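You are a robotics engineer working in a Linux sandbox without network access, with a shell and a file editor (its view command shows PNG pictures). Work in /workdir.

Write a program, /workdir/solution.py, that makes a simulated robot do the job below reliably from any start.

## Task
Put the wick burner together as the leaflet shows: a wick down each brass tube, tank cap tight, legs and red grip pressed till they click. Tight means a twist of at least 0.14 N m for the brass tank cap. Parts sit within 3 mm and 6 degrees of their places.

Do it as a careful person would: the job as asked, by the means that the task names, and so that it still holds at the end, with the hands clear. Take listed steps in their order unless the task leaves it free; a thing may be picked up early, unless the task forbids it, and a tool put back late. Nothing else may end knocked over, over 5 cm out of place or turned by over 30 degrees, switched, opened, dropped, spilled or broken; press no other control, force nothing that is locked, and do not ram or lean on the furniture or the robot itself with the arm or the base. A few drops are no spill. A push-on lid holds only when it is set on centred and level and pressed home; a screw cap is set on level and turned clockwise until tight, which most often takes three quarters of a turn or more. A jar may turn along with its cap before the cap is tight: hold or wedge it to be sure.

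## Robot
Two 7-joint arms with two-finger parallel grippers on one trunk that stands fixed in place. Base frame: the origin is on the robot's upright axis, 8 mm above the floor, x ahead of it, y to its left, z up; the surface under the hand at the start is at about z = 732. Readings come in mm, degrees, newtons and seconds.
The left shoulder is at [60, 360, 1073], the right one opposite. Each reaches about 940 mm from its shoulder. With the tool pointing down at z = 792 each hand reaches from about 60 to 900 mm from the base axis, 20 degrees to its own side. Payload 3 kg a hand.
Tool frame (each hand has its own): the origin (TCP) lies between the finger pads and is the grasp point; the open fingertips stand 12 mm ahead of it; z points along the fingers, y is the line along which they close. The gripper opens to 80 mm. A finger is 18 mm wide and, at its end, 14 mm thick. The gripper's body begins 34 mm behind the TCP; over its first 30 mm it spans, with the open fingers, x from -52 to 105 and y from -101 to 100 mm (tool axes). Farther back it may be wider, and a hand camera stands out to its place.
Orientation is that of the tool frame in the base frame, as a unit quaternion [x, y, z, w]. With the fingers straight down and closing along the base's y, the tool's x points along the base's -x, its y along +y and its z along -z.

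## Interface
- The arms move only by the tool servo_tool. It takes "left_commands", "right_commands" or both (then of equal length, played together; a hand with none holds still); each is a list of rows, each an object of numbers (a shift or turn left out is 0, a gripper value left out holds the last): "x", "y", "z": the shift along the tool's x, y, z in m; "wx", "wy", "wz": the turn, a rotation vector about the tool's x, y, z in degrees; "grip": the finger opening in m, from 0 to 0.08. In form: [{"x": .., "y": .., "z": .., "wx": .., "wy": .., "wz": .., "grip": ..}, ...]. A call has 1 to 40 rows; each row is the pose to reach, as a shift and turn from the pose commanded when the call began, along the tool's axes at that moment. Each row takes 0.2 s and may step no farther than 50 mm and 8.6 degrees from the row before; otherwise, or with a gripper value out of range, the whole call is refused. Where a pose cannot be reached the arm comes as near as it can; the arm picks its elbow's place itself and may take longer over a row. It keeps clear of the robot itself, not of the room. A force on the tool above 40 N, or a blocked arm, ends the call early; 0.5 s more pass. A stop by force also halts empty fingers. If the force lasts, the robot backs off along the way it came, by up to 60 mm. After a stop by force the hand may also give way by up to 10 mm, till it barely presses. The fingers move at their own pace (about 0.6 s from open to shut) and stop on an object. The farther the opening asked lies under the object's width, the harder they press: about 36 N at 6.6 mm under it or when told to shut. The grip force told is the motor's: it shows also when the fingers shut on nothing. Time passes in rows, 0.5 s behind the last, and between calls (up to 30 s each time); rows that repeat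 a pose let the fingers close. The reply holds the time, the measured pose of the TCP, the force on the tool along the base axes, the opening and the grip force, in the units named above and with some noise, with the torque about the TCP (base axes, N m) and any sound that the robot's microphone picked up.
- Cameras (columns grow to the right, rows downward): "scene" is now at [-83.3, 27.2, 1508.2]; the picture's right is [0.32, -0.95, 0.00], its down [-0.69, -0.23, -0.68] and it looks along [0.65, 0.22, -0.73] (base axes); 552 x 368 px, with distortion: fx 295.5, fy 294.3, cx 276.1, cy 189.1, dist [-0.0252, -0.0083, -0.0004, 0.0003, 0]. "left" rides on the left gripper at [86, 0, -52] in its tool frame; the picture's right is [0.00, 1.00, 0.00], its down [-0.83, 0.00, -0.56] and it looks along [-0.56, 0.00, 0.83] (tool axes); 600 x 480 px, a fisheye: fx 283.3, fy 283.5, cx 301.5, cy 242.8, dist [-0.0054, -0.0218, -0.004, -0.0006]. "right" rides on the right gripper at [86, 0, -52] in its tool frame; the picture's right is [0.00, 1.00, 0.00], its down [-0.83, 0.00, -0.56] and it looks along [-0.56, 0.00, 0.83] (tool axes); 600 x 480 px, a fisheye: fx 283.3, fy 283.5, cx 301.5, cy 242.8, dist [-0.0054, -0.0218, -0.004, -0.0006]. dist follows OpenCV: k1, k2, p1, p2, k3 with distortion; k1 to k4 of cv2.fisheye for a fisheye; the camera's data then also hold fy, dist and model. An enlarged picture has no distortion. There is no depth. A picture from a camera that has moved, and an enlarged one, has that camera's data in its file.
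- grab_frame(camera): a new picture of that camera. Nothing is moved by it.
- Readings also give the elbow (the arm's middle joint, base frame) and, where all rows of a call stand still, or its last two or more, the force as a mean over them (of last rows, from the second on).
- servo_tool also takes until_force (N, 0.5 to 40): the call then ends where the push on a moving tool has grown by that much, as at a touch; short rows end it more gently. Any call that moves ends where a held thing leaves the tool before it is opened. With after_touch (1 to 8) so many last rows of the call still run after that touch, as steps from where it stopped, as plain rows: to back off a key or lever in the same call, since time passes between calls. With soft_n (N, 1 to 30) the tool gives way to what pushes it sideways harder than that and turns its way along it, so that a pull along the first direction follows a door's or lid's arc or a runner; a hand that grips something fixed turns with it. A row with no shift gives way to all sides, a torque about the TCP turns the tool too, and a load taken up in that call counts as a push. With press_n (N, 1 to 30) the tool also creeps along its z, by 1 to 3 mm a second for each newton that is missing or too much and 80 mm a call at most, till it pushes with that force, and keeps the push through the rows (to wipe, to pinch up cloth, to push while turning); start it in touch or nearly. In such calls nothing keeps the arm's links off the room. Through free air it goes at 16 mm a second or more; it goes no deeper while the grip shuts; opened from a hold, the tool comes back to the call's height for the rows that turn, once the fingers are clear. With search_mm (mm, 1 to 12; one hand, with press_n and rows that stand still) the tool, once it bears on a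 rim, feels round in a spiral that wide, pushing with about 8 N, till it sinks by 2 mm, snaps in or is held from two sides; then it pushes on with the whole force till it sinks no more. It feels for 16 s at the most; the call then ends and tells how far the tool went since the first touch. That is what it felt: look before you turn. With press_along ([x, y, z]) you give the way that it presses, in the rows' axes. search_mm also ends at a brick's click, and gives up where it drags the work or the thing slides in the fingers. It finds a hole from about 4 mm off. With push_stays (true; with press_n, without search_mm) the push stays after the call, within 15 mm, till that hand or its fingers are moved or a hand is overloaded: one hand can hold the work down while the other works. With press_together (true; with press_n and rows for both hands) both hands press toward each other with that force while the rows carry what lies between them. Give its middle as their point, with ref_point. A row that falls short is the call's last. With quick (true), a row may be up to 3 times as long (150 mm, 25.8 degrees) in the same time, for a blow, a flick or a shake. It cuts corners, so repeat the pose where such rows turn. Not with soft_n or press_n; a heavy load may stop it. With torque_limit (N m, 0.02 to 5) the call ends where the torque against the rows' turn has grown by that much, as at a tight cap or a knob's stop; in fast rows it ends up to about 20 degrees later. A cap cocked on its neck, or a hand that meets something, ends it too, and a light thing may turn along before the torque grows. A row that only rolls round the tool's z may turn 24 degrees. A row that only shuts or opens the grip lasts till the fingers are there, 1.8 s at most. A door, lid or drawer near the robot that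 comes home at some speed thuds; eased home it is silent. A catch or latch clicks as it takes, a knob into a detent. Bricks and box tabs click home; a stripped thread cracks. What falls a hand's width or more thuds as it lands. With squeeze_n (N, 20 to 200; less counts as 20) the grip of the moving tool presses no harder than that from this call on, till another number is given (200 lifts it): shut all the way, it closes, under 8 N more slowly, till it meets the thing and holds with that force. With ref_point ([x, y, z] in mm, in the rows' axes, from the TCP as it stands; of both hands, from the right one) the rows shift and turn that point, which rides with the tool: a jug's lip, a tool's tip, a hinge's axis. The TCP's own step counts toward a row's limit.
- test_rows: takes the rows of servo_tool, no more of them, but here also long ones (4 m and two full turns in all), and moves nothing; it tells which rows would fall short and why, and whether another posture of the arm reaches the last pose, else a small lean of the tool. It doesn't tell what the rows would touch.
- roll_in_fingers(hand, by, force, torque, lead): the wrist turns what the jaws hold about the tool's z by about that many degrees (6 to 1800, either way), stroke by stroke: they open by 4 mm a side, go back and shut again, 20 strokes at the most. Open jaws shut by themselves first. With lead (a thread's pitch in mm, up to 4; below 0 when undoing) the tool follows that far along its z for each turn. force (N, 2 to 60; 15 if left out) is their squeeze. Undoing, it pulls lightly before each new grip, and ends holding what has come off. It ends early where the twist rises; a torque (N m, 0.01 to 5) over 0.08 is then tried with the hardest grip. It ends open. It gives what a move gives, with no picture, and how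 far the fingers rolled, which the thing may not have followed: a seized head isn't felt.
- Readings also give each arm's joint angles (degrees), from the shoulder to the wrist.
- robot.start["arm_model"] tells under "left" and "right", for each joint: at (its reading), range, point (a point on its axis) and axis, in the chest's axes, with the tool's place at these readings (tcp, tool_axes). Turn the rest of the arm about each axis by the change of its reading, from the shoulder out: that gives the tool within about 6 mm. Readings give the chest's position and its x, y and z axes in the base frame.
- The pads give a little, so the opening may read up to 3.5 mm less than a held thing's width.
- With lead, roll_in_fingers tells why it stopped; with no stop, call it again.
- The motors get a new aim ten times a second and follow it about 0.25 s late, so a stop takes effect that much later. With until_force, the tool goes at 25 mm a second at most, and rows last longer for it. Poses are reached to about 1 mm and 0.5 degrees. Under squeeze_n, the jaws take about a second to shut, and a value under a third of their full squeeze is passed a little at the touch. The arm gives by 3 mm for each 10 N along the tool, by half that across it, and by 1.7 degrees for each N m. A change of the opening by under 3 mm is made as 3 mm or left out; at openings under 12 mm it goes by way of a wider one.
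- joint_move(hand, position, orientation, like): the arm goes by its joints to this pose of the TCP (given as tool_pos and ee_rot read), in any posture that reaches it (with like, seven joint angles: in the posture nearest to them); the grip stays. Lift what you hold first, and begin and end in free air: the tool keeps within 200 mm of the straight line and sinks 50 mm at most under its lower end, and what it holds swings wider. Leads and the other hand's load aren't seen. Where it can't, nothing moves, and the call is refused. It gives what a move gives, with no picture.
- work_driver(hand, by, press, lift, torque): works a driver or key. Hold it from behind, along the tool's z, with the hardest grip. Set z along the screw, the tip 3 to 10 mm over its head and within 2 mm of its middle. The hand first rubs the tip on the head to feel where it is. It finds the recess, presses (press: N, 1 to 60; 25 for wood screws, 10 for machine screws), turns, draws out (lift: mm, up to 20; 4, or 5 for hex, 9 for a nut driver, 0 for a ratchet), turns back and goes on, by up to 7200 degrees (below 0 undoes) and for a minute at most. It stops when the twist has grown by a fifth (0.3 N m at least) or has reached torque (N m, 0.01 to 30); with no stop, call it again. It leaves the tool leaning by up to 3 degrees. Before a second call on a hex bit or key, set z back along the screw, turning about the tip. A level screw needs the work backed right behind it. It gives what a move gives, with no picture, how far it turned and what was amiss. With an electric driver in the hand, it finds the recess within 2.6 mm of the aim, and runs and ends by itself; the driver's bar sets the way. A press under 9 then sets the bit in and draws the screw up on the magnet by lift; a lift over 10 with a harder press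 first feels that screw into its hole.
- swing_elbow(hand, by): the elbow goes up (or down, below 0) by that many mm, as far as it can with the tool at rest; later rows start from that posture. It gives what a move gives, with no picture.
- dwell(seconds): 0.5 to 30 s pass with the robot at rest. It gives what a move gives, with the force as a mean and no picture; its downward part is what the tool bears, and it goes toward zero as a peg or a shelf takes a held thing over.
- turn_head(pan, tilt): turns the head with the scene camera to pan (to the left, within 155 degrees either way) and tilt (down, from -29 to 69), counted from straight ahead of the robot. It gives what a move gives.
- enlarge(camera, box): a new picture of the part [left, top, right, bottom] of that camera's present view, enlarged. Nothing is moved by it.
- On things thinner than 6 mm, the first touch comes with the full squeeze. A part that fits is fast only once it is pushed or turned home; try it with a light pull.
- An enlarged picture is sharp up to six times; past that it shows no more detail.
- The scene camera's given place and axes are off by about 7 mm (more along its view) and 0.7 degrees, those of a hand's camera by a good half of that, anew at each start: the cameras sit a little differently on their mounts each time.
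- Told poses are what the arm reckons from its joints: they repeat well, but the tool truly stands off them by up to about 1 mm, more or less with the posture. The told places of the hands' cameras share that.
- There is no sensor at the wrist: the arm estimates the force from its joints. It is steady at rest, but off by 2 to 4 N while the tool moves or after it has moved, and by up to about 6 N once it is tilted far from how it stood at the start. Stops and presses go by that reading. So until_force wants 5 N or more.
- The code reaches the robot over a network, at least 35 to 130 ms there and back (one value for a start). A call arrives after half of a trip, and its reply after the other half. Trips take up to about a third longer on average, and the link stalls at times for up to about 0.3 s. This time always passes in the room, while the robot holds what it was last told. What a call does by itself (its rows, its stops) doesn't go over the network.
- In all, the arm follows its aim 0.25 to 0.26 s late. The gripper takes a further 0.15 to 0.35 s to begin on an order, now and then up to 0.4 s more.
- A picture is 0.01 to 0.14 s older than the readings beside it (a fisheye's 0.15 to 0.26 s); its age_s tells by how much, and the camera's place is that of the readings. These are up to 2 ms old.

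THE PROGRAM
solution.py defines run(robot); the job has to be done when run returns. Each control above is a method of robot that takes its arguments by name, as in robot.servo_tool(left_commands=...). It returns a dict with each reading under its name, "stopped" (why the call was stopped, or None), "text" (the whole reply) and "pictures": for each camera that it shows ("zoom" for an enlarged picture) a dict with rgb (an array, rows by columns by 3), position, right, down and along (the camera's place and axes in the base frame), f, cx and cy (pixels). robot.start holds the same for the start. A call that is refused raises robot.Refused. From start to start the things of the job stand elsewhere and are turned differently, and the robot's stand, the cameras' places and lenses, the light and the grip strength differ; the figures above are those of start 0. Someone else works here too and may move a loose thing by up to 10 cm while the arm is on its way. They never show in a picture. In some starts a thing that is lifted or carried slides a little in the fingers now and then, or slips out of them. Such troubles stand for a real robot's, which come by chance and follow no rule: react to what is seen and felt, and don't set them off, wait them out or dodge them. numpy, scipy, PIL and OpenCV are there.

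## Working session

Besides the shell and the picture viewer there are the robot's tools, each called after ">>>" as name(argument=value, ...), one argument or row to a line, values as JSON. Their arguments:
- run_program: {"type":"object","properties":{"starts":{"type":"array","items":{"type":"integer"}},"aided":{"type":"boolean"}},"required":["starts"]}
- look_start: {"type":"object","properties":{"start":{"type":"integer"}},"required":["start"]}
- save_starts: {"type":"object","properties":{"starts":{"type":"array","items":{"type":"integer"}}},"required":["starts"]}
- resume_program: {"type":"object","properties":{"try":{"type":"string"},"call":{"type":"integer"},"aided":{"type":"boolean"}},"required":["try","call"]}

Start 0 reads:
time: 0.0
left_tool_pos: [382.6, 419.7, 1029.1]
left_ee_rot: [0.0, 1.0, 0.0, 0.0]
left_wrist_force: [0.0, 0.0, 0.0]
left_ft_torque: [0.0, 0.0, 0.0]
left_opening: 80.0
left_gripper_force: 0.0
left_joint angles: [-12.9, -37.7, 2.5, 160.3, 1.8, 57.4, -11.9]
left_elbow: [-64.0, 328.0, 1373.0]
right_tool_pos: [610.4, 30.1, 1045.2]
right_ee_rot: [0.0, 1.0, 0.0, 0.0]
right_wrist_force: [0.0, 0.0, 0.0]
right_ft_torque: [0.0, 0.0, 0.0]
right_opening: 80.0
right_gripper_force: 0.0
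right_joint angles: [31.7, 23.6, 4.4, 90.0, -1.9, 66.5, 36.4]
right_elbow: [228.1, -249.2, 1330.0]
chest position: [-0.1, -0.0, 1073.0]
chest axes: [[1.0, 0.0, 0.0], [0.0, 1.0, 0.0], [0.0, 0.0, 1.0]]
head pan, tilt: [18.6, 47.1]
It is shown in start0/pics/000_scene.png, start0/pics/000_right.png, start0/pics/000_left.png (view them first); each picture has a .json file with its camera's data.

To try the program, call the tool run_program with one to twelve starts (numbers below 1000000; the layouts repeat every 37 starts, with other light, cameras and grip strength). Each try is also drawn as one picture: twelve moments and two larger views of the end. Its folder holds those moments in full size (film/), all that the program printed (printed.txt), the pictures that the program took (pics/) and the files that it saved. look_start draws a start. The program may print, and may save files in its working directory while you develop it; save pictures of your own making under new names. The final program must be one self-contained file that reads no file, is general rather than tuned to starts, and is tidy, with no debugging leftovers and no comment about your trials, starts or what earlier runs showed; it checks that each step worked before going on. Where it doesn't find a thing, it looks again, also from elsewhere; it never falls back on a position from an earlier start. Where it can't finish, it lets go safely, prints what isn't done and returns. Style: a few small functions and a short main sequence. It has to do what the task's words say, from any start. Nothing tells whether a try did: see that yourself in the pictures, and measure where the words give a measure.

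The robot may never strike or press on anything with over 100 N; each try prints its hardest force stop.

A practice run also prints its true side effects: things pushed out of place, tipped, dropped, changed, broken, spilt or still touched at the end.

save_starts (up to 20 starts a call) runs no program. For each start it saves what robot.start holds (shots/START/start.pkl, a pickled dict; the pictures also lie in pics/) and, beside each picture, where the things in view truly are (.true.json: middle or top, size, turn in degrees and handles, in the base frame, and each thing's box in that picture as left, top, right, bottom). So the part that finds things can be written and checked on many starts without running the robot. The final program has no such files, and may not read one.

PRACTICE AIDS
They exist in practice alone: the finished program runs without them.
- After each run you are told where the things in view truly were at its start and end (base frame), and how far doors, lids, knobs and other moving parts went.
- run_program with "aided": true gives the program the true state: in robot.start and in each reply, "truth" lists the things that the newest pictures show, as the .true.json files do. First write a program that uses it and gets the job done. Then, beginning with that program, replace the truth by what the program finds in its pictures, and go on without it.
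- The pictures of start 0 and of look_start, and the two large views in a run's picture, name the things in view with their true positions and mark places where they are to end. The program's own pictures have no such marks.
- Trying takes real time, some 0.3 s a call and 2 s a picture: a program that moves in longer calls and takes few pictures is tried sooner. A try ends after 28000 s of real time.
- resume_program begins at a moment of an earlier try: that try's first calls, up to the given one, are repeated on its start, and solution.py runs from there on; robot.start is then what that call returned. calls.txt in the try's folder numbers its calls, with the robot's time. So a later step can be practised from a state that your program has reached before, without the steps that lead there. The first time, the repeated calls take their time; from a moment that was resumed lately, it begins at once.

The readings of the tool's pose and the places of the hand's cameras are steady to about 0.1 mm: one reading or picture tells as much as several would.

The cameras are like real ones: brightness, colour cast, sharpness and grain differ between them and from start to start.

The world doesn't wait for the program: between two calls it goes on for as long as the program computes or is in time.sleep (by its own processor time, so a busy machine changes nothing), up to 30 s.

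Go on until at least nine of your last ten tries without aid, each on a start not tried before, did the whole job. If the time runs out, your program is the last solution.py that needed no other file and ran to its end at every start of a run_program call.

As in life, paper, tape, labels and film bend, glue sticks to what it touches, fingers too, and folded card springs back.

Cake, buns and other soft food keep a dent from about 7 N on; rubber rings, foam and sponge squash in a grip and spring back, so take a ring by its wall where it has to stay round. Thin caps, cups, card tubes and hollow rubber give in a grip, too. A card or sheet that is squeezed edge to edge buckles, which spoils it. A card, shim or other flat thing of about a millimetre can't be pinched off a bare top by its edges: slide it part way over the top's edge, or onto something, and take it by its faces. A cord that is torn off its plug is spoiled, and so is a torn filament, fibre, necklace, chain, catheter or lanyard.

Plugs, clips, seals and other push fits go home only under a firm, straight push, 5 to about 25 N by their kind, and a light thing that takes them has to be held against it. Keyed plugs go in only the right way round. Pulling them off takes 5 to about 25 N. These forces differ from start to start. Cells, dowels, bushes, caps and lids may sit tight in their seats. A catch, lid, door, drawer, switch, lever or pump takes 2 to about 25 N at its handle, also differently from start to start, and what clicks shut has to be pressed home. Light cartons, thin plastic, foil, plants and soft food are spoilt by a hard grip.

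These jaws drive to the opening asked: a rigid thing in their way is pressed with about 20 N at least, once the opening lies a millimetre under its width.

```bash
cd /workdir; ls -laR . | head -50; cat start0/pics/*.json; nproc; free -g; python3 -c "import cv2, scipy, numpy; print(cv2.__version__, scipy.__version__, numpy.__version__)"
```

```text
.:
total 16
drwxr-xr-x  4 agent agent 4096 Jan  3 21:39 .
drwxr-xr-x 22 root  root  4096 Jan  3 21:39 ..
drwxr-xr-x  2 agent agent 4096 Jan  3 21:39 pics
drwxr-xr-x  3 agent agent 4096 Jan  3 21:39 start0

./pics:
total 8
drwxr-xr-x 2 agent agent 4096 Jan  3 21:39 .
drwxr-xr-x 4 agent agent 4096 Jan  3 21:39 ..

./start0:
total 12
drwxr-xr-x 3 agent agent 4096 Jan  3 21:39 .
drwxr-xr-x 4 agent agent 4096 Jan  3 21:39 ..
drwxr-xr-x 2 agent agent 4096 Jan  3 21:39 pics

./start0/pics:
total 1140
drwxr-xr-x 2 agent agent   4096 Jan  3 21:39 .
drwxr-xr-x 3 agent agent   4096 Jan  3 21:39 ..
-rw-r--r-- 1 agent agent    271 Jan  1  1970 000_left.json
-rw-r--r-- 1 agent agent 418919 Jan  1  1970 000_left.png
-rw-r--r-- 1 agent agent    270 Jan  1  1970 000_right.json
-rw-r--r-- 1 agent agent 398940 Jan  1  1970 000_right.png
-rw-r--r-- 1 agent agent    274 Jan  1  1970 000_scene.json
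-rw-r--r-- 1 agent agent 319999 Jan  1  1970 000_scene.png
{"position": [296.4, 419.7, 1082.4], "right": [-0.0011, 1.0, 0.0001], "down": [0.8264, 0.0008, 0.5631], "along": [0.5631, 0.0006, -0.8264], "f": 283.3, "cx": 301.5, "cy": 242.8, "fy": 283.5, "dist": [-0.0054, -0.0218, -0.004, -0.0006], "model": "fisheye", "age_s": 0.153}{"position": [524.3, 29.5, 1098.1], "right": [-0.0017, 1.0, 0.0001], "down": [0.8262, 0.0014, 0.5633], "along": [0.5633, 0.0009, -0.8262], "f": 283.3, "cx": 301.5, "cy": 242.8, "fy": 283.5, "dist": [-0.0054, -0.0218, -0.004, -0.0006], "model": "fisheye", "age_s": 0.247}{"position": [-83.3, 27.2, 1508.2], "right": [0.3195, -0.9476, 0.0], "down": [-0.6937, -0.2339, -0.6813], "along": [0.6456, 0.2176, -0.732], "f": 295.5, "cx": 276.1, "cy": 189.1, "fy": 294.3, "dist": [-0.0252, -0.0083, -0.0004, 0.0003, 0], "model": "radial", "age_s": 0.054}2
               total        used        free      shared  buff/cache   available
Mem:               3           0           3           0           0           3
Swap:              0           0           0
4.12.0 1.16.1 2.3.5
```

View /workdir/start0/pics/000_scene.png

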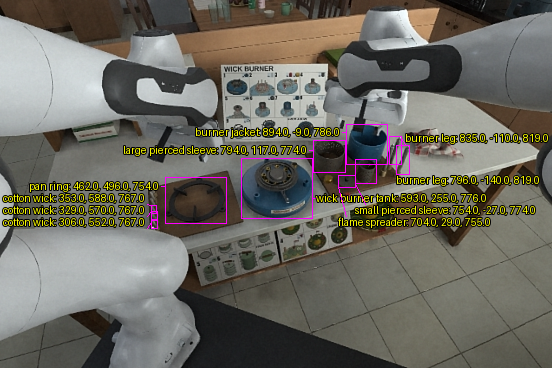

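View /workdir/start0/pics/000_right.png

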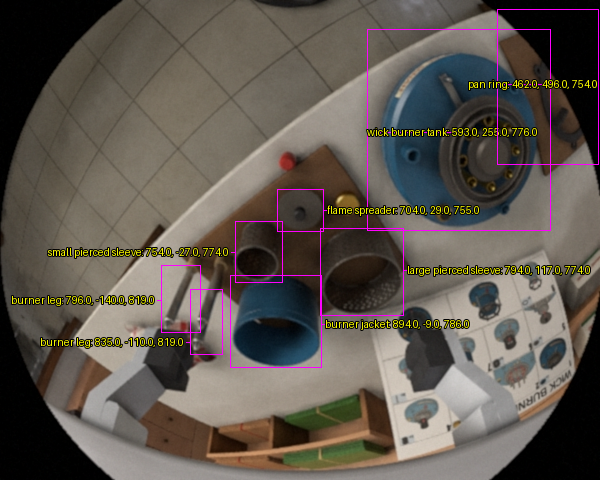

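View /workdir/start0/pics/000_left.png

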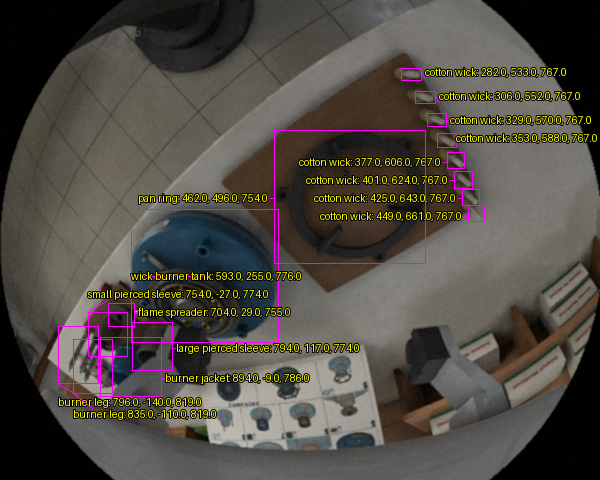

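>>> save_starts(
  starts=[0,1,2,3,4,5,6,7,8,9,10,11,12,13,14,15,16,17,18,19],
)

```text
shots/0: start.pkl, pics/000_scene.true.json, pics/000_right.true.json, pics/000_left.true.json
shots/1: start.pkl, pics/000_scene.true.json, pics/000_right.true.json, pics/000_left.true.json
shots/2: start.pkl, pics/000_scene.true.json, pics/000_right.true.json, pics/000_left.true.json
shots/3: start.pkl, pics/000_scene.true.json, pics/000_right.true.json, pics/000_left.true.json
shots/4: start.pkl, pics/000_scene.true.json, pics/000_right.true.json, pics/000_left.true.json
shots/5: start.pkl, pics/000_scene.true.json, pics/000_right.true.json, pics/000_left.true.json
shots/6: start.pkl, pics/000_scene.true.json, pics/000_right.true.json, pics/000_left.true.json
shots/7: start.pkl, pics/000_scene.true.json, pics/000_right.true.json, pics/000_left.true.json
shots/8: start.pkl, pics/000_scene.true.json, pics/000_right.true.json, pics/000_left.true.json
shots/9: start.pkl, pics/000_scene.true.json, pics/000_right.true.json, pics/000_left.true.json
shots/10: start.pkl, pics/000_scene.true.json, pics/000_right.true.json, pics/000_left.true.json
shots/11: start.pkl, pics/000_scene.true.json, pics/000_right.true.json, pics/000_left.true.json
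shots/12: start.pkl, pics/000_scene.true.json, pics/000_right.true.json, pics/000_left.true.json
shots/13: start.pkl, pics/000_scene.true.json, pics/000_right.true.json, pics/000_left.true.json
shots/14: start.pkl, pics/000_scene.true.json, pics/000_right.true.json, pics/000_left.true.json
shots/15: start.pkl, pics/000_scene.true.json, pics/000_right.true.json, pics/000_left.true.json
shots/16: start.pkl, pics/000_scene.true.json, pics/000_right.true.json, pics/000_left.true.json
shots/17: start.pkl, pics/000_scene.true.json, pics/000_right.true.json, pics/000_left.true.json
shots/18: start.pkl, pics/000_scene.true.json, pics/000_right.true.json, pics/000_left.true.json
shots/19: start.pkl, pics/000_scene.true.json, pics/000_right.true.json, pics/000_left.true.json
```

>>> save_starts(
  starts=[20,21,22,23,24,25,26,27,28,29,30,31,32,33,34,35,36],
)

```text
shots/20: start.pkl, pics/000_scene.true.json, pics/000_right.true.json, pics/000_left.true.json
shots/21: start.pkl, pics/000_scene.true.json, pics/000_right.true.json, pics/000_left.true.json
shots/22: start.pkl, pics/000_scene.true.json, pics/000_right.true.json, pics/000_left.true.json
shots/23: start.pkl, pics/000_scene.true.json, pics/000_right.true.json, pics/000_left.true.json
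shots/24: start.pkl, pics/000_scene.true.json, pics/000_right.true.json, pics/000_left.true.json
shots/25: start.pkl, pics/000_scene.true.json, pics/000_right.true.json, pics/000_left.true.json
shots/26: start.pkl, pics/000_scene.true.json, pics/000_right.true.json, pics/000_left.true.json
shots/27: start.pkl, pics/000_scene.true.json, pics/000_right.true.json, pics/000_left.true.json
shots/28: start.pkl, pics/000_scene.true.json, pics/000_right.true.json, pics/000_left.true.json
shots/29: start.pkl, pics/000_scene.true.json, pics/000_right.true.json, pics/000_left.true.json
shots/30: start.pkl, pics/000_scene.true.json, pics/000_right.true.json, pics/000_left.true.json
shots/31: start.pkl, pics/000_scene.true.json, pics/000_right.true.json, pics/000_left.true.json
shots/32: start.pkl, pics/000_scene.true.json, pics/000_right.true.json, pics/000_left.true.json
shots/33: start.pkl, pics/000_scene.true.json, pics/000_right.true.json, pics/000_left.true.json
shots/34: start.pkl, pics/000_scene.true.json, pics/000_right.true.json, pics/000_left.true.json
shots/35: start.pkl, pics/000_scene.true.json, pics/000_right.true.json, pics/000_left.true.json
shots/36: start.pkl, pics/000_scene.true.json, pics/000_right.true.json, pics/000_left.true.json
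```

```bash
cd /workdir; ls shots/0 shots/0/pics; cat shots/0/pics/000_scene.true.json; echo; cat shots/0/pics/000_right.true.json; echo; python3 -c "
import pickle
d=pickle.load(open('shots/0/start.pkl','rb'))
for k,v in d.items():
    if k!='pictures': print(repr(k),v)
print({k:{a:(b if a!='rgb' else b.shape) for a,b in v.items()} for k,v in d['pictures'].items()})
"
```

```text
shots/0:
pics
start.pkl

shots/0/pics:
000_left.json
000_left.png
000_left.true.json
000_right.json
000_right.png
000_right.true.json
000_scene.json
000_scene.png
000_scene.true.json
{"time_s": 0.0, "things": [{"name": "wick burner tank", "centre": [593.0, 255.0, 776.0], "size": [244.0, 244.0, 88.0], "yaw": -50.0, "tilt": 0, "foot_top_z": [732.0, 820.0], "box": [241, 158, 312, 218]}, {"name": "cotton wick", "centre": [282.0, 533.0, 767.0], "size": [7.0, 7.0, 50.0], "yaw": 37.0, "tilt": 0, "foot_top_z": [742.0, 792.0]}, {"name": "cotton wick", "centre": [306.0, 552.0, 767.0], "size": [7.0, 7.0, 50.0], "yaw": 37.0, "tilt": 0, "foot_top_z": [742.0, 792.0], "box": [151, 219, 157, 228]}, {"name": "cotton wick", "centre": [329.0, 570.0, 767.0], "size": [7.0, 7.0, 50.0], "yaw": 37.0, "tilt": 0, "foot_top_z": [742.0, 792.0], "box": [151, 211, 157, 220]}, {"name": "cotton wick", "centre": [353.0, 588.0, 767.0], "size": [7.0, 7.0, 50.0], "yaw": 37.0, "tilt": 0, "foot_top_z": [742.0, 792.0], "box": [151, 205, 156, 213]}, {"name": "cotton wick", "centre": [377.0, 606.0, 767.0], "size": [7.0, 7.0, 50.0], "yaw": 37.0, "tilt": 0, "foot_top_z": [742.0, 792.0]}, {"name": "cotton wick", "centre": [401.0, 624.0, 767.0], "size": [7.0, 7.0, 50.0], "yaw": 37.0, "tilt": 0, "foot_top_z": [742.0, 792.0]}, {"name": "cotton wick", "centre": [425.0, 643.0, 767.0], "size": [7.0, 7.0, 50.0], "yaw": 37.0, "tilt": 0, "foot_top_z":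 [742.0, 792.0]}, {"name": "cotton wick", "centre": [449.0, 661.0, 767.0], "size": [7.0, 7.0, 50.0], "yaw": 37.0, "tilt": 0, "foot_top_z": [742.0, 792.0]}, {"name": "small pierced sleeve", "centre": [754.0, -27.0, 774.0], "size": [59.0, 59.0, 64.0], "yaw": -143.0, "tilt": 0, "foot_top_z": [742.0, 806.0], "box": [355, 159, 376, 183]}, {"name": "large pierced sleeve", "centre": [794.0, 117.0, 774.0], "size": [115.0, 115.0, 64.0], "yaw": -143.0, "tilt": 0, "foot_top_z": [742.0, 806.0], "box": [313, 140, 345, 172]}, {"name": "burner jacket", "centre": [894.0, -9.0, 786.0], "size": [137.0, 137.0, 88.0], "yaw": -153.0, "tilt": 0, "foot_top_z": [742.0, 830.0], "box": [346, 124, 387, 164]}, {"name": "flame spreader", "centre": [704.0, 29.0, 755.0], "size": [62.0, 62.0, 27.0], "yaw": -143.0, "tilt": 0, "foot_top_z": [742.0, 769.0], "box": [338, 175, 355, 187]}, {"name": "pan ring", "centre": [462.0, 496.0, 754.0], "size": [194.0, 203.0, 24.0], "yaw": -65.0, "tilt": 0, "foot_top_z": [742.0, 766.0], "box": [165, 177, 226, 223]}, {"name": "burner leg", "centre": [796.0, -140.0, 819.0], "size": [14.0, 14.0, 139.0], "yaw": -143.0, "tilt": 0, "foot_top_z": [750.0, 889.0], "box": [396, 145, 409, 174]}, {"name": "burner leg", "centre": [835.0, -110.0, 819.0], "size": [14.0, 14.0, 139.0], "yaw": -143.0, "tilt": 0, "foot_top_z": [750.0, 889.0], "box": [389, 136, 401, 164]}]}
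{"time_s": 0.0, "things": [{"name": "wick burner tank", "centre": [593.0, 255.0, 776.0], "size": [244.0, 244.0, 88.0], "yaw": -50.0, "tilt": 0, "foot_top_z": [732.0, 820.0], "box": [367, 29, 550, 230]}, {"name": "cotton wick", "centre": [282.0, 533.0, 767.0], "size": [7.0, 7.0, 50.0], "yaw": 37.0, "tilt": 0, "foot_top_z": [742.0, 792.0]}, {"name": "cotton wick", "centre": [306.0, 552.0, 767.0], "size": [7.0, 7.0, 50.0], "yaw": 37.0, "tilt": 0, "foot_top_z": [742.0, 792.0]}, {"name": "cotton wick", "centre": [329.0, 570.0, 767.0], "size": [7.0, 7.0, 50.0], "yaw": 37.0, "tilt": 0, "foot_top_z": [742.0, 792.0]}, {"name": "cotton wick", "centre": [353.0, 588.0, 767.0], "size": [7.0, 7.0, 50.0], "yaw": 37.0, "tilt": 0, "foot_top_z": [742.0, 792.0]}, {"name": "cotton wick", "centre": [377.0, 606.0, 767.0], "size": [7.0, 7.0, 50.0], "yaw": 37.0, "tilt": 0, "foot_top_z": [742.0, 792.0]}, {"name": "cotton wick", "centre": [401.0, 624.0, 767.0], "size": [7.0, 7.0, 50.0], "yaw": 37.0, "tilt": 0, "foot_top_z": [742.0, 792.0]}, {"name": "cotton wick", "centre": [425.0, 643.0, 767.0], "size": [7.0, 7.0, 50.0], "yaw": 37.0, "tilt": 0, "foot_top_z": [742.0, 792.0]}, {"name": "cotton wick", "centre": [449.0, 661.0, 767.0], "size": [7.0, 7.0, 50.0], "yaw": 37.0, "tilt": 0, "foot_top_z": [742.0, 792.0]}, {"name": "small pierced sleeve", "centre": [754.0, -27.0, 774.0], "size": [59.0, 59.0, 64.0], "yaw": -143.0, "tilt": 0, "foot_top_z": [742.0, 806.0], "box": [235, 221, 282, 282]}, {"name": "large pierced sleeve", "centre": [794.0, 117.0, 774.0], "size": [115.0, 115.0, 64.0], "yaw": -143.0, "tilt": 0, "foot_top_z": [742.0, 806.0], "box": [320, 228, 403, 315]}, {"name": "burner jacket", "centre": [894.0, -9.0, 786.0], "size": [137.0, 137.0, 88.0], "yaw": -153.0, "tilt": 0, "foot_top_z": [742.0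, 830.0], "box": [230, 275, 321, 367]}, {"name": "flame spreader", "centre": [704.0, 29.0, 755.0], "size": [62.0, 62.0, 27.0], "yaw": -143.0, "tilt": 0, "foot_top_z": [742.0, 769.0], "box": [277, 189, 323, 231]}, {"name": "pan ring", "centre": [462.0, 496.0, 754.0], "size": [194.0, 203.0, 24.0], "yaw": -65.0, "tilt": 0, "foot_top_z": [742.0, 766.0], "box": [497, 9, 598, 164]}, {"name": "burner leg", "centre": [796.0, -140.0, 819.0], "size": [14.0, 14.0, 139.0], "yaw": -143.0, "tilt": 0, "foot_top_z": [750.0, 889.0], "box": [161, 265, 200, 332]}, {"name": "burner leg", "centre": [835.0, -110.0, 819.0], "size": [14.0, 14.0, 139.0], "yaw": -143.0, "tilt": 0, "foot_top_z": [750.0, 889.0], "box": [190, 289, 222, 354]}]}
'stopped' None
'text' time: 0.0
left_tool_pos: [382.6, 419.7, 1029.1]
left_ee_rot: [0.0, 1.0, 0.0, 0.0]
left_wrist_force: [0.0, 0.0, 0.0]
left_ft_torque: [0.0, 0.0, 0.0]
left_opening: 80.0
left_gripper_force: 0.0
left_joint angles: [-12.9, -37.7, 2.5, 160.3, 1.8, 57.4, -11.9]
left_elbow: [-64.0, 328.0, 1373.0]
right_tool_pos: [610.4, 30.1, 1045.2]
right_ee_rot: [0.0, 1.0, 0.0, 0.0]
right_wrist_force: [0.0, 0.0, 0.0]
right_ft_torque: [0.0, 0.0, 0.0]
right_opening: 80.0
right_gripper_force: 0.0
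right_joint angles: [31.7, 23.6, 4.4, 90.0, -1.9, 66.5, 36.4]
right_elbow: [228.1, -249.2, 1330.0]
chest position: [-0.1, -0.0, 1073.0]
chest axes: [[1.0, 0.0, 0.0], [0.0, 1.0, 0.0], [0.0, 0.0, 1.0]]
head pan, tilt: [18.6, 47.1]
'time' 0.0
'left_tool_pos' [382.6, 419.7, 1029.1]
'left_ee_rot' [0.0, 1.0, 0.0, 0.0]
'left_wrist_force' [0.0, 0.0, 0.0]
'left_ft_torque' [0.0, 0.0, 0.0]
'left_opening' 80.0
'left_gripper_force' 0.0
'left_joint angles' [-12.9, -37.7, 2.5, 160.3, 1.8, 57.4, -11.9]
'left_elbow' [-64.0, 328.0, 1373.0]
'right_tool_pos' [610.4, 30.1, 1045.2]
'right_ee_rot' [0.0, 1.0, 0.0, 0.0]
'right_wrist_force' [0.0, 0.0, 0.0]
'right_ft_torque' [0.0, 0.0, 0.0]
'right_opening' 80.0
'right_gripper_force' 0.0
'right_joint angles' [31.7, 23.6, 4.4, 90.0, -1.9, 66.5, 36.4]
'right_elbow' [228.1, -249.2, 1330.0]
'chest position' [-0.1, -0.0, 1073.0]
'chest axes' [[1.0, 0.0, 0.0], [0.0, 1.0, 0.0], [0.0, 0.0, 1.0]]
'head pan, tilt' [18.6, 47.1]
'arm_model' {'left': {'at': [-12.92, -37.71, 2.49, 160.28, 1.79, 57.42, -11.93], 'range': [[-164.0, 164.0], [-99.0, 99.0], [-164.0, 164.0], [6.0, 174.0], [-164.0, 164.0], [-33.0, 179.0], [-209.0, 119.0]], 'point': [[60.0, 360.0, 0.0], [60.0, 360.0, 0.0], [-128.4, 316.8, 250.0], [-64.0, 327.9, 300.4], [296.5, 401.4, 163.1], [296.5, 401.4, 163.1], [382.6, 419.6, 56.1]], 'axis': [[0.0, 0.0, -1.0], [-0.2236, 0.9747, 0.0], [0.5962, 0.1368, -0.7911], [-0.1899, 0.9814, 0.0266], [-0.8244, -0.1741, 0.5385], [-0.2065, 0.9784, 0.0002], [0.0001, -0.0002, 1.0]], 'slides': [False, False, False, False, False, False, False], 'tcp': [382.6, 419.6, -43.9], 'tool_axes': [[-1.0, 0.0002, 0.0001], [0.0002, 1.0, 0.0002], [-0.0001, 0.0002, -1.0]]}, 'right': {'at': [31.68, 23.55, 4.37, 90.04, -1.9, 66.46, 36.44], 'range': [[-164.0, 164.0], [-99.0, 99.0], [-164.0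, 164.0], [6.0, 174.0], [-164.0, 164.0], [-33.0, 179.0], [-209.0, 119.0]], 'point': [[60.0, -360.0, 0.0], [60.0, -360.0, 0.0], [167.4, -293.7, 289.7], [228.3, -248.7, 256.8], [539.6, -22.2, 179.2], [539.6, -22.2, 179.2], [610.4, 30.1, 72.2]], 'axis': [[0.0, 0.0, 1.0], [-0.5252, 0.851, 0.0], [0.34, 0.2099, 0.9167], [-0.5832, 0.8118, 0.0305], [0.7375, 0.5448, -0.3991], [-0.5942, 0.8043, 0.0], [0.0002, 0.0002, -1.0]], 'slides': [False, False, False, False, False, False, False], 'tcp': [610.4, 30.1, -27.8], 'tool_axes': [[-1.0, -0.0002, -0.0002], [-0.0002, 1.0, 0.0002], [0.0002, 0.0002, -1.0]]}}
{'scene': {'position': array([ -83.3,   27.2, 1508.2]), 'right': array([ 0.3195, -0.9476,  0.    ]), 'down': array([-0.6937, -0.2339, -0.6813]), 'along': array([ 0.6456,  0.2176, -0.732 ]), 'f': 295.5, 'cx': 276.1, 'cy': 189.1, 'fy': 294.3, 'dist': array([-0.0252, -0.0083, -0.0004,  0.0003,  0.    ]), 'model': 'radial', 'age_s': 0.054, 'rgb': (368, 552, 3)}, 'right': {'position': array([ 524.3,   29.5, 1098.1]), 'right': array([-1.7e-03,  1.0e+00,  1.0e-04]), 'down': array([0.8262, 0.0014, 0.5633]), 'along': array([ 0.5633,  0.0009, -0.8262]), 'f': 283.3, 'cx': 301.5, 'cy': 242.8, 'fy': 283.5, 'dist': array([-0.0054, -0.0218, -0.004 , -0.0006]), 'model': 'fisheye', 'age_s': 0.247, 'rgb': (480, 600, 3)}, 'left': {'position': array([ 296.4,  419.7, 1082.4]), 'right': array([-1.1e-03,  1.0e+00,  1.0e-04]), 'down': array([8.264e-01, 8.000e-04, 5.631e-01]), 'along': array([ 5.631e-01,  6.000e-04, -8.264e-01]), 'f': 283.3, 'cx': 301.5, 'cy': 242.8, 'fy': 283.5, 'dist': array([-0.0054, -0.0218, -0.004 , -0.0006]), 'model': 'fisheye', 'age_s': 0.153, 'rgb': (480, 600, 3)}}
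```

```bash
cd /workdir; mkdir -p v; python3 -c "
import cv2, numpy as np
for k in range(3):
    ims=[cv2.imread(f'shots/{i}/pics/000_scene.png') for i in range(k*12,k*12+12)]
    for i,im in enumerate(ims): cv2.putText(im,str(k*12+i),(5,25),0,0.8,(0,255,255),2)
    cv2.imwrite(f'v/m{k}.png',np.vstack([np.hstack(ims[r*3:r*3+3]) for r in range(4)]))
"
```

```text
(no output)
```

View /workdir/v/m0.png

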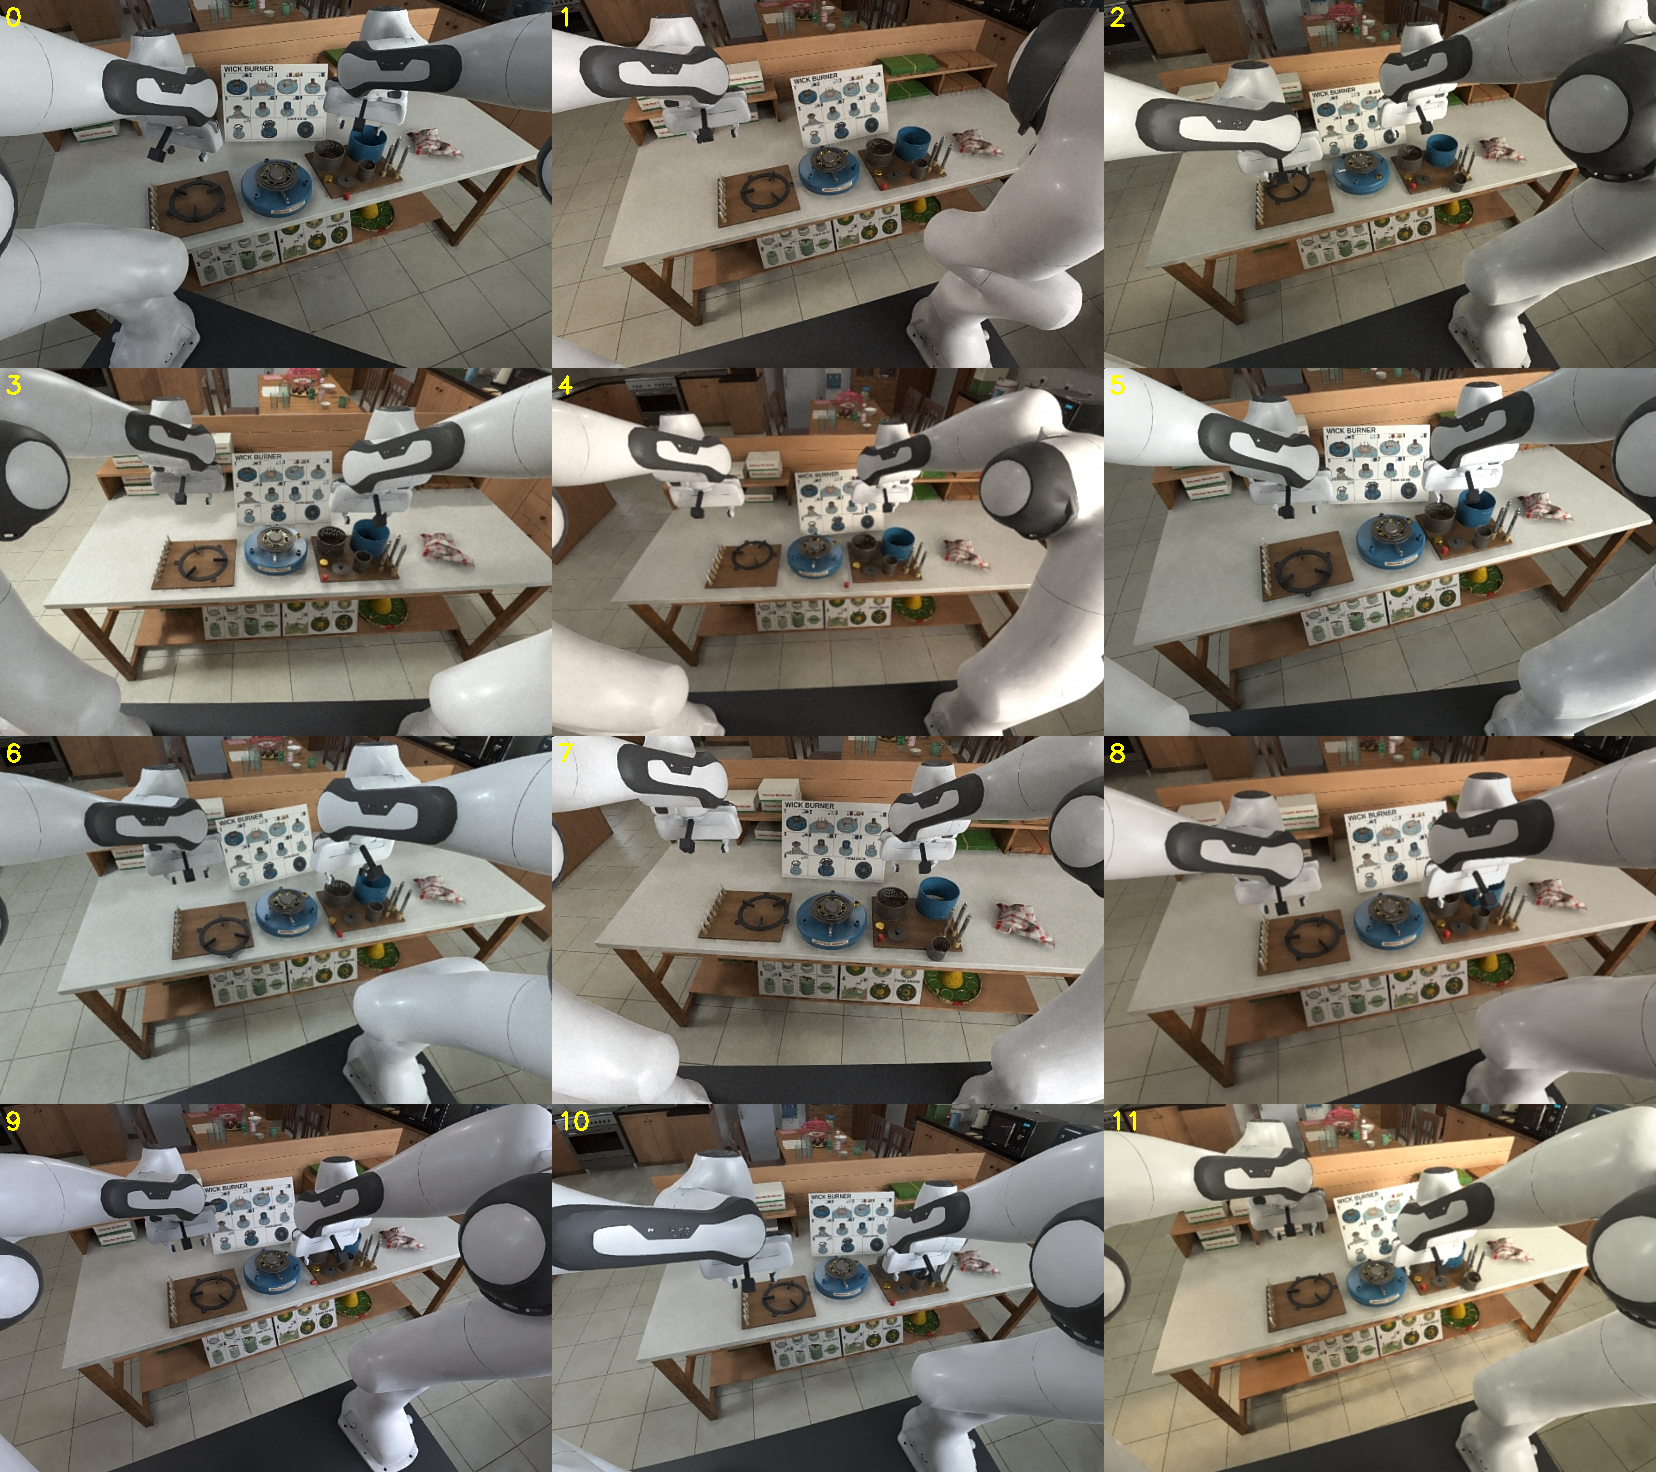

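```bash
cd /workdir; cat > solution.py <<'E'
import numpy as np
from PIL import Image
def run(robot):
    print(robot.start.get('truth'))
    for i,b in enumerate([[218,60,332,145],[220,62,278,102],[272,62,330,102],[220,92,278,145],[272,92,330,145],[235,152,320,222],[300,125,415,205],[145,165,245,235]]):
        r=robot.enlarge(camera='scene',box=b)
        p=r['pictures']['zoom']
        print({k:(v if k!='rgb' else v.shape) for k,v in p.items()})
        print(r['text'])
E
python3 - <<'E'
import json,pickle,numpy as np
for s in range(37):
    d=pickle.load(open(f'/workdir/shots/{s}/start.pkl','rb'))
    T={}
    for c in ['scene','left','right']:
        for t in json.load(open(f'/workdir/shots/{s}/pics/000_{c}.true.json'))['things']:
            T[(t['name'],tuple(t['centre']))]=t
    from collections import Counter
    tank=[t for t in T.values() if 'tank' in t['name']][0]
    w=[t for t in T.values() if t['name']=='cotton wick']
    print(s,tank['centre'],tank['size'],tank['yaw'],len(w),w[0]['yaw'],w[0]['centre'],w[-1]['centre'],d['head pan, tilt'],len(T),d['chest position'])
    if s==0 or len(T)!=16: print(Counter(k[0] for k in T))
E
```

```text
0 [593.0, 255.0, 776.0] [244.0, 244.0, 88.0] -50.0 8 37.0 [282.0, 533.0, 767.0] [449.0, 661.0, 767.0] [18.6, 47.1] 16 [-0.1, -0.0, 1073.0]
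Counter({'cotton wick': 8, 'burner leg': 2, 'wick burner tank': 1, 'small pierced sleeve': 1, 'large pierced sleeve': 1, 'burner jacket': 1, 'flame spreader': 1, 'pan ring': 1})
1 [691.0, -229.0, 790.0] [244.0, 244.0, 88.0] -89.0 8 1.0 [551.0, 186.0, 781.0] [761.0, 190.0, 781.0] [-15.9, 47.2] 16 [-0.1, -0.0, 1073.1]
2 [740.0, -202.0, 777.0] [244.0, 244.0, 88.0] -177.0 8 -1.0 [591.0, 218.0, 768.0] [801.0, 215.0, 768.0] [-17.4, 46.0] 16 [-0.0, -0.1, 1073.1]
3 [721.0, -9.0, 775.0] [244.0, 244.0, 88.0] -94.0 8 2.0 [561.0, 410.0, 766.0] [770.0, 419.0, 766.0] [-1.4, 44.7] 16 [-0.1, -0.0, 1073.1]
4 [704.0, 22.0, 777.0] [244.0, 244.0, 88.0] -93.0 8 0.0 [572.0, 447.0, 768.0] [782.0, 448.0, 768.0] [-2.8, 44.8] 16 [-0.1, -0.1, 1073.0]
5 [689.0, -131.0, 775.0] [244.0, 244.0, 88.0] -77.0 8 11.0 [502.0, 274.0, 766.0] [708.0, 314.0, 766.0] [-5.9, 47.2] 16 [-0.0, -0.0, 1072.9]
6 [657.0, -345.0, 782.0] [244.0, 244.0, 88.0] -98.0 8 -8.0 [601.0, 84.0, 773.0] [809.0, 54.0, 773.0] [-20.4, 45.4] 16 [-0.0, -0.0, 1073.1]
7 [645.0, -5.0, 789.0] [244.0, 244.0, 88.0] -93.0 8 -5.0 [602.0, 432.0, 780.0] [812.0, 414.0, 780.0] [-0.4, 47.3] 16 [-0.0, 0.1, 1073.0]
8 [665.0, -311.0, 776.0] [244.0, 244.0, 88.0] -91.0 8 -6.0 [595.0, 123.0, 767.0] [804.0, 101.0, 767.0] [-18.6, 44.5] 16 [0.0, -0.0, 1073.0]
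9 [705.0, -309.0, 783.0] [244.0, 244.0, 88.0] -88.0 8 -3.0 [582.0, 115.0, 774.0] [792.0, 105.0, 774.0] [-21.2, 46.2] 16 [-0.1, -0.1, 1073.0]
10 [729.0, -301.0, 785.0] [244.0, 244.0, 88.0] -92.0 8 -1.0 [573.0, 119.0, 776.0] [783.0, 117.0, 776.0] [-15.0, 44.4] 16 [0.1, -0.0, 1073.0]
11 [706.0, -219.0, 792.0] [244.0, 244.0, 88.0] -88.0 8 3.0 [591.0, 196.0, 783.0] [801.0, 208.0, 783.0] [-14.7, 45.0] 16 [-0.0, -0.0, 1072.9]
12 [722.0, -124.0, 790.0] [244.0, 244.0, 88.0] -83.0 8 4.0 [515.0, 277.0, 781.0] [725.0, 292.0, 781.0] [-7.7, 46.1] 16 [0.1, -0.1, 1073.0]
13 [711.0, -271.0, 780.0] [244.0, 244.0, 88.0] -87.0 8 3.0 [533.0, 148.0, 771.0] [743.0, 160.0, 771.0] [-15.0, 46.1] 16 [-0.2, 0.1, 1073.1]
14 [730.0, -334.0, 781.0] [244.0, 244.0, 88.0] 178.0 8 -3.0 [582.0, 104.0, 772.0] [792.0, 92.0, 772.0] [-18.7, 43.9] 16 [0.1, -0.3, 1072.8]
15 [621.0, -225.0, 793.0] [244.0, 244.0, 88.0] -174.0 8 3.0 [539.0, 200.0, 784.0] [749.0, 209.0, 784.0] [-14.2, 45.7] 16 [0.1, -0.0, 1073.0]
16 [679.0, -206.0, 774.0] [244.0, 244.0, 88.0] -92.0 8 -3.0 [579.0, 224.0, 765.0] [789.0, 212.0, 765.0] [-16.6, 46.8] 16 [0.1, 0.2, 1072.9]
17 [732.0, -151.0, 786.0] [244.0, 244.0, 88.0] -82.0 8 9.0 [539.0, 250.0, 777.0] [747.0, 281.0, 777.0] [-6.9, 44.3] 16 [-0.1, 0.2, 1072.8]
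18 [646.0, -377.0, 792.0] [244.0, 244.0, 88.0] -102.0 8 -6.0 [592.0, 62.0, 783.0] [801.0, 41.0, 783.0] [-21.2, 43.5] 16 [-0.0, -0.2, 1072.9]
19 [707.0, -70.0, 793.0] [244.0, 244.0, 88.0] -79.0 8 11.0 [498.0, 330.0, 784.0] [703.0, 372.0, 784.0] [0.2, 44.1] 16 [0.2, 0.3, 1073.1]
20 [711.0, -115.0, 777.0] [244.0, 244.0, 88.0] -87.0 8 8.0 [553.0, 282.0, 768.0] [761.0, 310.0, 768.0] [-11.1, 48.8] 16 [0.0, -0.1, 1073.1]
21 [731.0, -300.0, 781.0] [244.0, 244.0, 88.0] -89.0 8 1.0 [562.0, 104.0, 772.0] [772.0, 107.0, 772.0] [-19.9, 45.5] 16 [-0.1, 0.3, 1073.0]
22 [685.0, -59.0, 774.0] [244.0, 244.0, 88.0] -96.0 8 -10.0 [640.0, 372.0, 765.0] [847.0, 334.0, 765.0] [-8.1, 46.0] 16 [-0.0, -0.1, 1072.9]
23 [745.0, -36.0, 786.0] [244.0, 244.0, 88.0] -83.0 8 9.0 [525.0, 348.0, 777.0] [732.0, 381.0, 777.0] [-8.2, 47.2] 16 [0.0, -0.0, 1073.1]
24 [627.0, -316.0, 784.0] [244.0, 244.0, 88.0] -103.0 8 -13.0 [607.0, 122.0, 775.0] [811.0, 74.0, 775.0] [-23.4, 45.4] 16 [-0.1, 0.2, 1072.9]
25 [711.0, 9.0, 780.0] [244.0, 244.0, 88.0] -94.0 8 -2.0 [574.0, 434.0, 771.0] [784.0, 428.0, 771.0] [1.0, 46.4] 16 [0.0, 0.0, 1073.0]
26 [687.0, -290.0, 780.0] [244.0, 244.0, 88.0] -90.0 8 -8.0 [580.0, 157.0, 771.0] [787.0, 126.0, 771.0] [-14.1, 46.9] 16 [0.0, 0.0, 1072.9]
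27 [775.0, -163.0, 787.0] [244.0, 244.0, 88.0] -79.0 8 9.0 [567.0, 238.0, 778.0] [774.0, 272.0, 778.0] [-8.4, 45.4] 16 [-0.1, 0.0, 1072.9]
28 [636.0, -298.0, 780.0] [244.0, 244.0, 88.0] -107.0 8 -11.0 [619.0, 130.0, 771.0] [826.0, 90.0, 771.0] [-19.1, 44.4] 16 [0.1, 0.2, 1072.8]
29 [752.0, -66.0, 783.0] [244.0, 244.0, 88.0] -171.0 8 10.0 [523.0, 309.0, 774.0] [730.0, 346.0, 774.0] [-3.3, 44.8] 16 [-0.0, -0.0, 1073.0]
30 [731.0, -234.0, 793.0] [244.0, 244.0, 88.0] -170.0 8 8.0 [533.0, 177.0, 784.0] [741.0, 206.0, 784.0] [-11.5, 45.3] 16 [0.1, -0.2, 1073.0]
31 [786.0, -163.0, 783.0] [244.0, 244.0, 88.0] -83.0 8 10.0 [573.0, 221.0, 774.0] [780.0, 257.0, 774.0] [-7.5, 43.8] 16 [-0.0, 0.0, 1072.9]
32 [694.0, -177.0, 781.0] [244.0, 244.0, 88.0] -85.0 8 2.0 [550.0, 246.0, 772.0] [760.0, 254.0, 772.0] [-12.5, 46.0] 16 [-0.2, -0.1, 1073.1]
33 [718.0, -248.0, 785.0] [244.0, 244.0, 88.0] -89.0 8 -3.0 [585.0, 190.0, 776.0] [795.0, 179.0, 776.0] [-16.0, 45.2] 16 [-0.2, 0.0, 1073.0]
34 [689.0, -43.0, 779.0] [244.0, 244.0, 88.0] 175.0 8 0.0 [572.0, 374.0, 770.0] [782.0, 374.0, 770.0] [-4.8, 45.7] 16 [-0.0, -0.1, 1072.9]
35 [721.0, -233.0, 775.0] [244.0, 244.0, 88.0] -87.0 8 5.0 [550.0, 185.0, 766.0] [759.0, 202.0, 766.0] [-13.4, 46.3] 16 [-0.1, 0.0, 1073.0]
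36 [658.0, -302.0, 775.0] [244.0, 244.0, 88.0] -103.0 8 -8.0 [562.0, 135.0, 766.0] [770.0, 107.0, 766.0] [-23.1, 47.6] 16 [0.0, -0.1, 1073.2]
```

>>> run_program(
  starts=[0],
  aided=true,
)

```text
start 0: the program ran to its end; ended at 1 s after 8 calls; force stops 0; side effects: none; picture: runs/003_start0/film.png
truly, at the start (base frame, mm): wick burner tank middle [593.0, 255.0, 776.0], turned -50.0 degrees; cotton wick middle [282.0, 533.0, 767.0], turned 37.0 degrees; cotton wick middle [306.0, 552.0, 767.0], turned 37.0 degrees; cotton wick middle [329.0, 570.0, 767.0], turned 37.0 degrees; cotton wick middle [353.0, 588.0, 767.0], turned 37.0 degrees; cotton wick middle [377.0, 606.0, 767.0], turned 37.0 degrees; cotton wick middle [401.0, 624.0, 767.0], turned 37.0 degrees; cotton wick middle [425.0, 643.0, 767.0], turned 37.0 degrees; cotton wick middle [449.0, 661.0, 767.0], turned 37.0 degrees; small pierced sleeve middle [754.0, -27.0, 774.0], turned -143.0 degrees; large pierced sleeve middle [794.0, 117.0, 774.0], turned -143.0 degrees; burner jacket middle [894.0, -9.0, 786.0], turned -153.0 degrees; flame spreader middle [704.0, 29.0, 755.0], turned -143.0 degrees; pan ring middle [462.0, 496.0, 754.0], turned -65.0 degrees; burner leg middle [796.0, -140.0, 819.0], turned -143.0 degrees; burner leg middle [835.0, -110.0, 819.0], turned -143.0 degrees
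truly, at the end (base frame, mm): wick burner tank middle [593.0, 255.0, 776.0], turned -50.0 degrees; cotton wick middle [282.0, 533.0, 767.0], turned 37.0 degrees; cotton wick middle [306.0, 552.0, 767.0], turned 37.0 degrees; cotton wick middle [329.0, 570.0, 767.0], turned 37.0 degrees; cotton wick middle [353.0, 588.0, 767.0], turned 37.0 degrees; cotton wick middle [377.0, 606.0, 767.0], turned 37.0 degrees; cotton wick middle [401.0, 624.0, 767.0], turned 37.0 degrees; cotton wick middle [425.0, 643.0, 767.0], turned 37.0 degrees; cotton wick middle [449.0, 661.0, 767.0], turned 37.0 degrees; small pierced sleeve middle [754.0, -27.0, 774.0], turned -143.0 degrees; large pierced sleeve middle [794.0, 117.0, 774.0], turned -143.0 degrees; burner jacket middle [894.0, -9.0, 786.0], turned -153.0 degrees; flame spreader middle [704.0, 29.0, 755.0], turned -143.0 degrees; pan ring middle [462.0, 496.0, 754.0], turned -65.0 degrees; burner leg middle [796.0, -140.0, 819.0], turned -143.0 degrees; burner leg middle [835.0, -110.0, 819.0], turned -143.0 degrees
0, 14.0, 139.0], 'yaw': -143.0, 'tilt': 0, 'foot_top_z': [750.0, 889.0]}]
{'position': array([ -83.3,   27.2, 1508.2]), 'right': array([ 0.3195, -0.9476,  0.    ]), 'down': array([-0.6937, -0.2339, -0.6813]), 'along': array([ 0.6456,  0.2176, -0.732 ]), 'f': 1277.1, 'cx': 280.8, 'cy': 563.6, 'age_s': 0.047, 'rgb': (372, 552, 3)}
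4.32 times; it has an f, cx and cy of its own
{'position': array([ -83.3,   27.2, 1508.2]), 'right': array([ 0.3195, -0.9476,  0.    ]), 'down': array([-0.6937, -0.2339, -0.6813]), 'along': array([ 0.6456,  0.2176, -0.732 ]), 'f': 2701.7, 'cx': 525.3, 'cy': 1173.2, 'age_s': 0.041, 'rgb': (372, 552, 3)}
9.14 times; it has an f, cx and cy of its own
{'position': array([ -83.3,   27.2, 1508.2]), 'right': array([ 0.3195, -0.9476,  0.    ]), 'down': array([-0.6937, -0.2339, -0.6813]), 'along': array([ 0.6456,  0.2176, -0.732 ]), 'f': 2701.7, 'cx': 47.2, 'cy': 1173.2, 'age_s': 0.034, 'rgb': (372, 552, 3)}
9.14 times; it has an f, cx and cy of its own
{'position': array([ -83.3,   27.2, 1508.2]), 'right': array([ 0.3195, -0.9476,  0.    ]), 'down': array([-0.6937, -0.2339, -0.6813]), 'along': array([ 0.6456,  0.2176, -0.732 ]), 'f': 2056.0, 'cx': 465.1, 'cy': 680.3, 'age_s': 0.051, 'rgb': (372, 552, 3)}
6.96 times; it has an f, cx and cy of its own
{'position': array([ -83.3,   27.2, 1508.2]), 'right': array([ 0.3195, -0.9476,  0.    ]), 'down': array([-0.6937, -0.2339, -0.6813]), 'along': array([ 0.6456,  0.2176, -0.732 ]), 'f': 2056.0, 'cx': 102.2, 'cy': 680.3, 'age_s': 0.022, 'rgb': (372, 552, 3)}
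6.96 times; it has an f, cx and cy of its own
{'position': array([ -83.3,   27.2, 1508.2]), 'right': array([ 0.3195, -0.9476,  0.    ]), 'down': array([-0.6937, -0.2339, -0.6813]), 'along': array([ 0.6456,  0.2176, -0.732 ]), 'f': 1564.9, 'cx': 268.5, 'cy': 197.1, 'age_s': 0.049, 'rgb': (372, 552, 3)}
5.30 times; it has an f, cx and cy of its own
{'position': array([ -83.3,   27.2, 1508.2]), 'right': array([ 0.3195, -0.9476,  0.    ]), 'down': array([-0.6937, -0.2339, -0.6813]), 'along': array([ 0.6456,  0.2176, -0.732 ]), 'f': 1359.5, 'cx': -100.8, 'cy': 298.1, 'age_s': 0.042, 'rgb': (372, 552, 3)}
4.60 times; it has an f, cx and cy of its own
{'position': array([ -83.3,   27.2, 1508.2]), 'right': array([ 0.3195, -0.9476,  0.    ]), 'down': array([-0.6937, -0.2339, -0.6813]), 'along': array([ 0.6456,  0.2176, -0.732 ]), 'f': 1557.2, 'cx': 705.7, 'cy': 127.8, 'age_s': 0.036, 'rgb': (372, 552, 3)}
5.27 times; it has an f, cx and cy of its own
```

```bash
cd /workdir; ls -R runs/003_start0 | head -60; cat runs/003_start0/calls.txt; cat > mont.py <<'E'
import sys, cv2, numpy as np
out=sys.argv[1]; n=int(sys.argv[2]); sc=float(sys.argv[3]); fs=sys.argv[4:]
ims=[cv2.imread(f) for f in fs]
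h=max(i.shape[0] for i in ims); w=max(i.shape[1] for i in ims)
T=[]
for f,i in zip(fs,ims):
    c=np.zeros((h,w,3),np.uint8); c[:i.shape[0],:i.shape[1]]=i
    c=cv2.resize(c,None,fx=sc,fy=sc,interpolation=cv2.INTER_CUBIC if sc>1 else cv2.INTER_AREA)
    cv2.putText(c,f.split('/')[-1][:-4],(3,12),0,0.4,(0,255,255),1)
    T.append(c)
while len(T)%n: T.append(np.zeros_like(T[0]))
cv2.imwrite(out,np.vstack([np.hstack(T[r:r+n]) for r in range(0,len(T),n)]))
E
python3 mont.py v/a.png 2 1.5 $(ls runs/003_start0/pics/*zoom*.png | sed -n 2,5p);python3 mont.py v/b.png 2 1.5 $(ls runs/003_start0/pics/*zoom*.png | sed -n '1p;6,8p')
```

```text
runs/003_start0:
calls.txt
film
film.png
pics
printed.txt
solution.py

runs/003_start0/film:
00_0s.png
01_0s.png
02_0s.png
03_0s.png
04_0s.png
05_0s.png
06_1s.png
07_1s.png
08_1s.png
09_1s.png
10_1s.png
11_1s.png

runs/003_start0/pics:
000_left.json
000_left.png
000_right.json
000_right.png
000_scene.json
000_scene.png
001_zoom.json
001_zoom.png
002_zoom.json
002_zoom.png
003_zoom.json
003_zoom.png
004_zoom.json
004_zoom.png
005_zoom.json
005_zoom.png
006_zoom.json
006_zoom.png
007_zoom.json
007_zoom.png
008_zoom.json
008_zoom.png
1 0.1 s enlarge
2 0.1 s enlarge
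3 0.2 s enlarge
4 0.2 s enlarge
5 0.3 s enlarge
6 0.4 s enlarge
7 0.4 s enlarge
8 0.5 s enlarge
```

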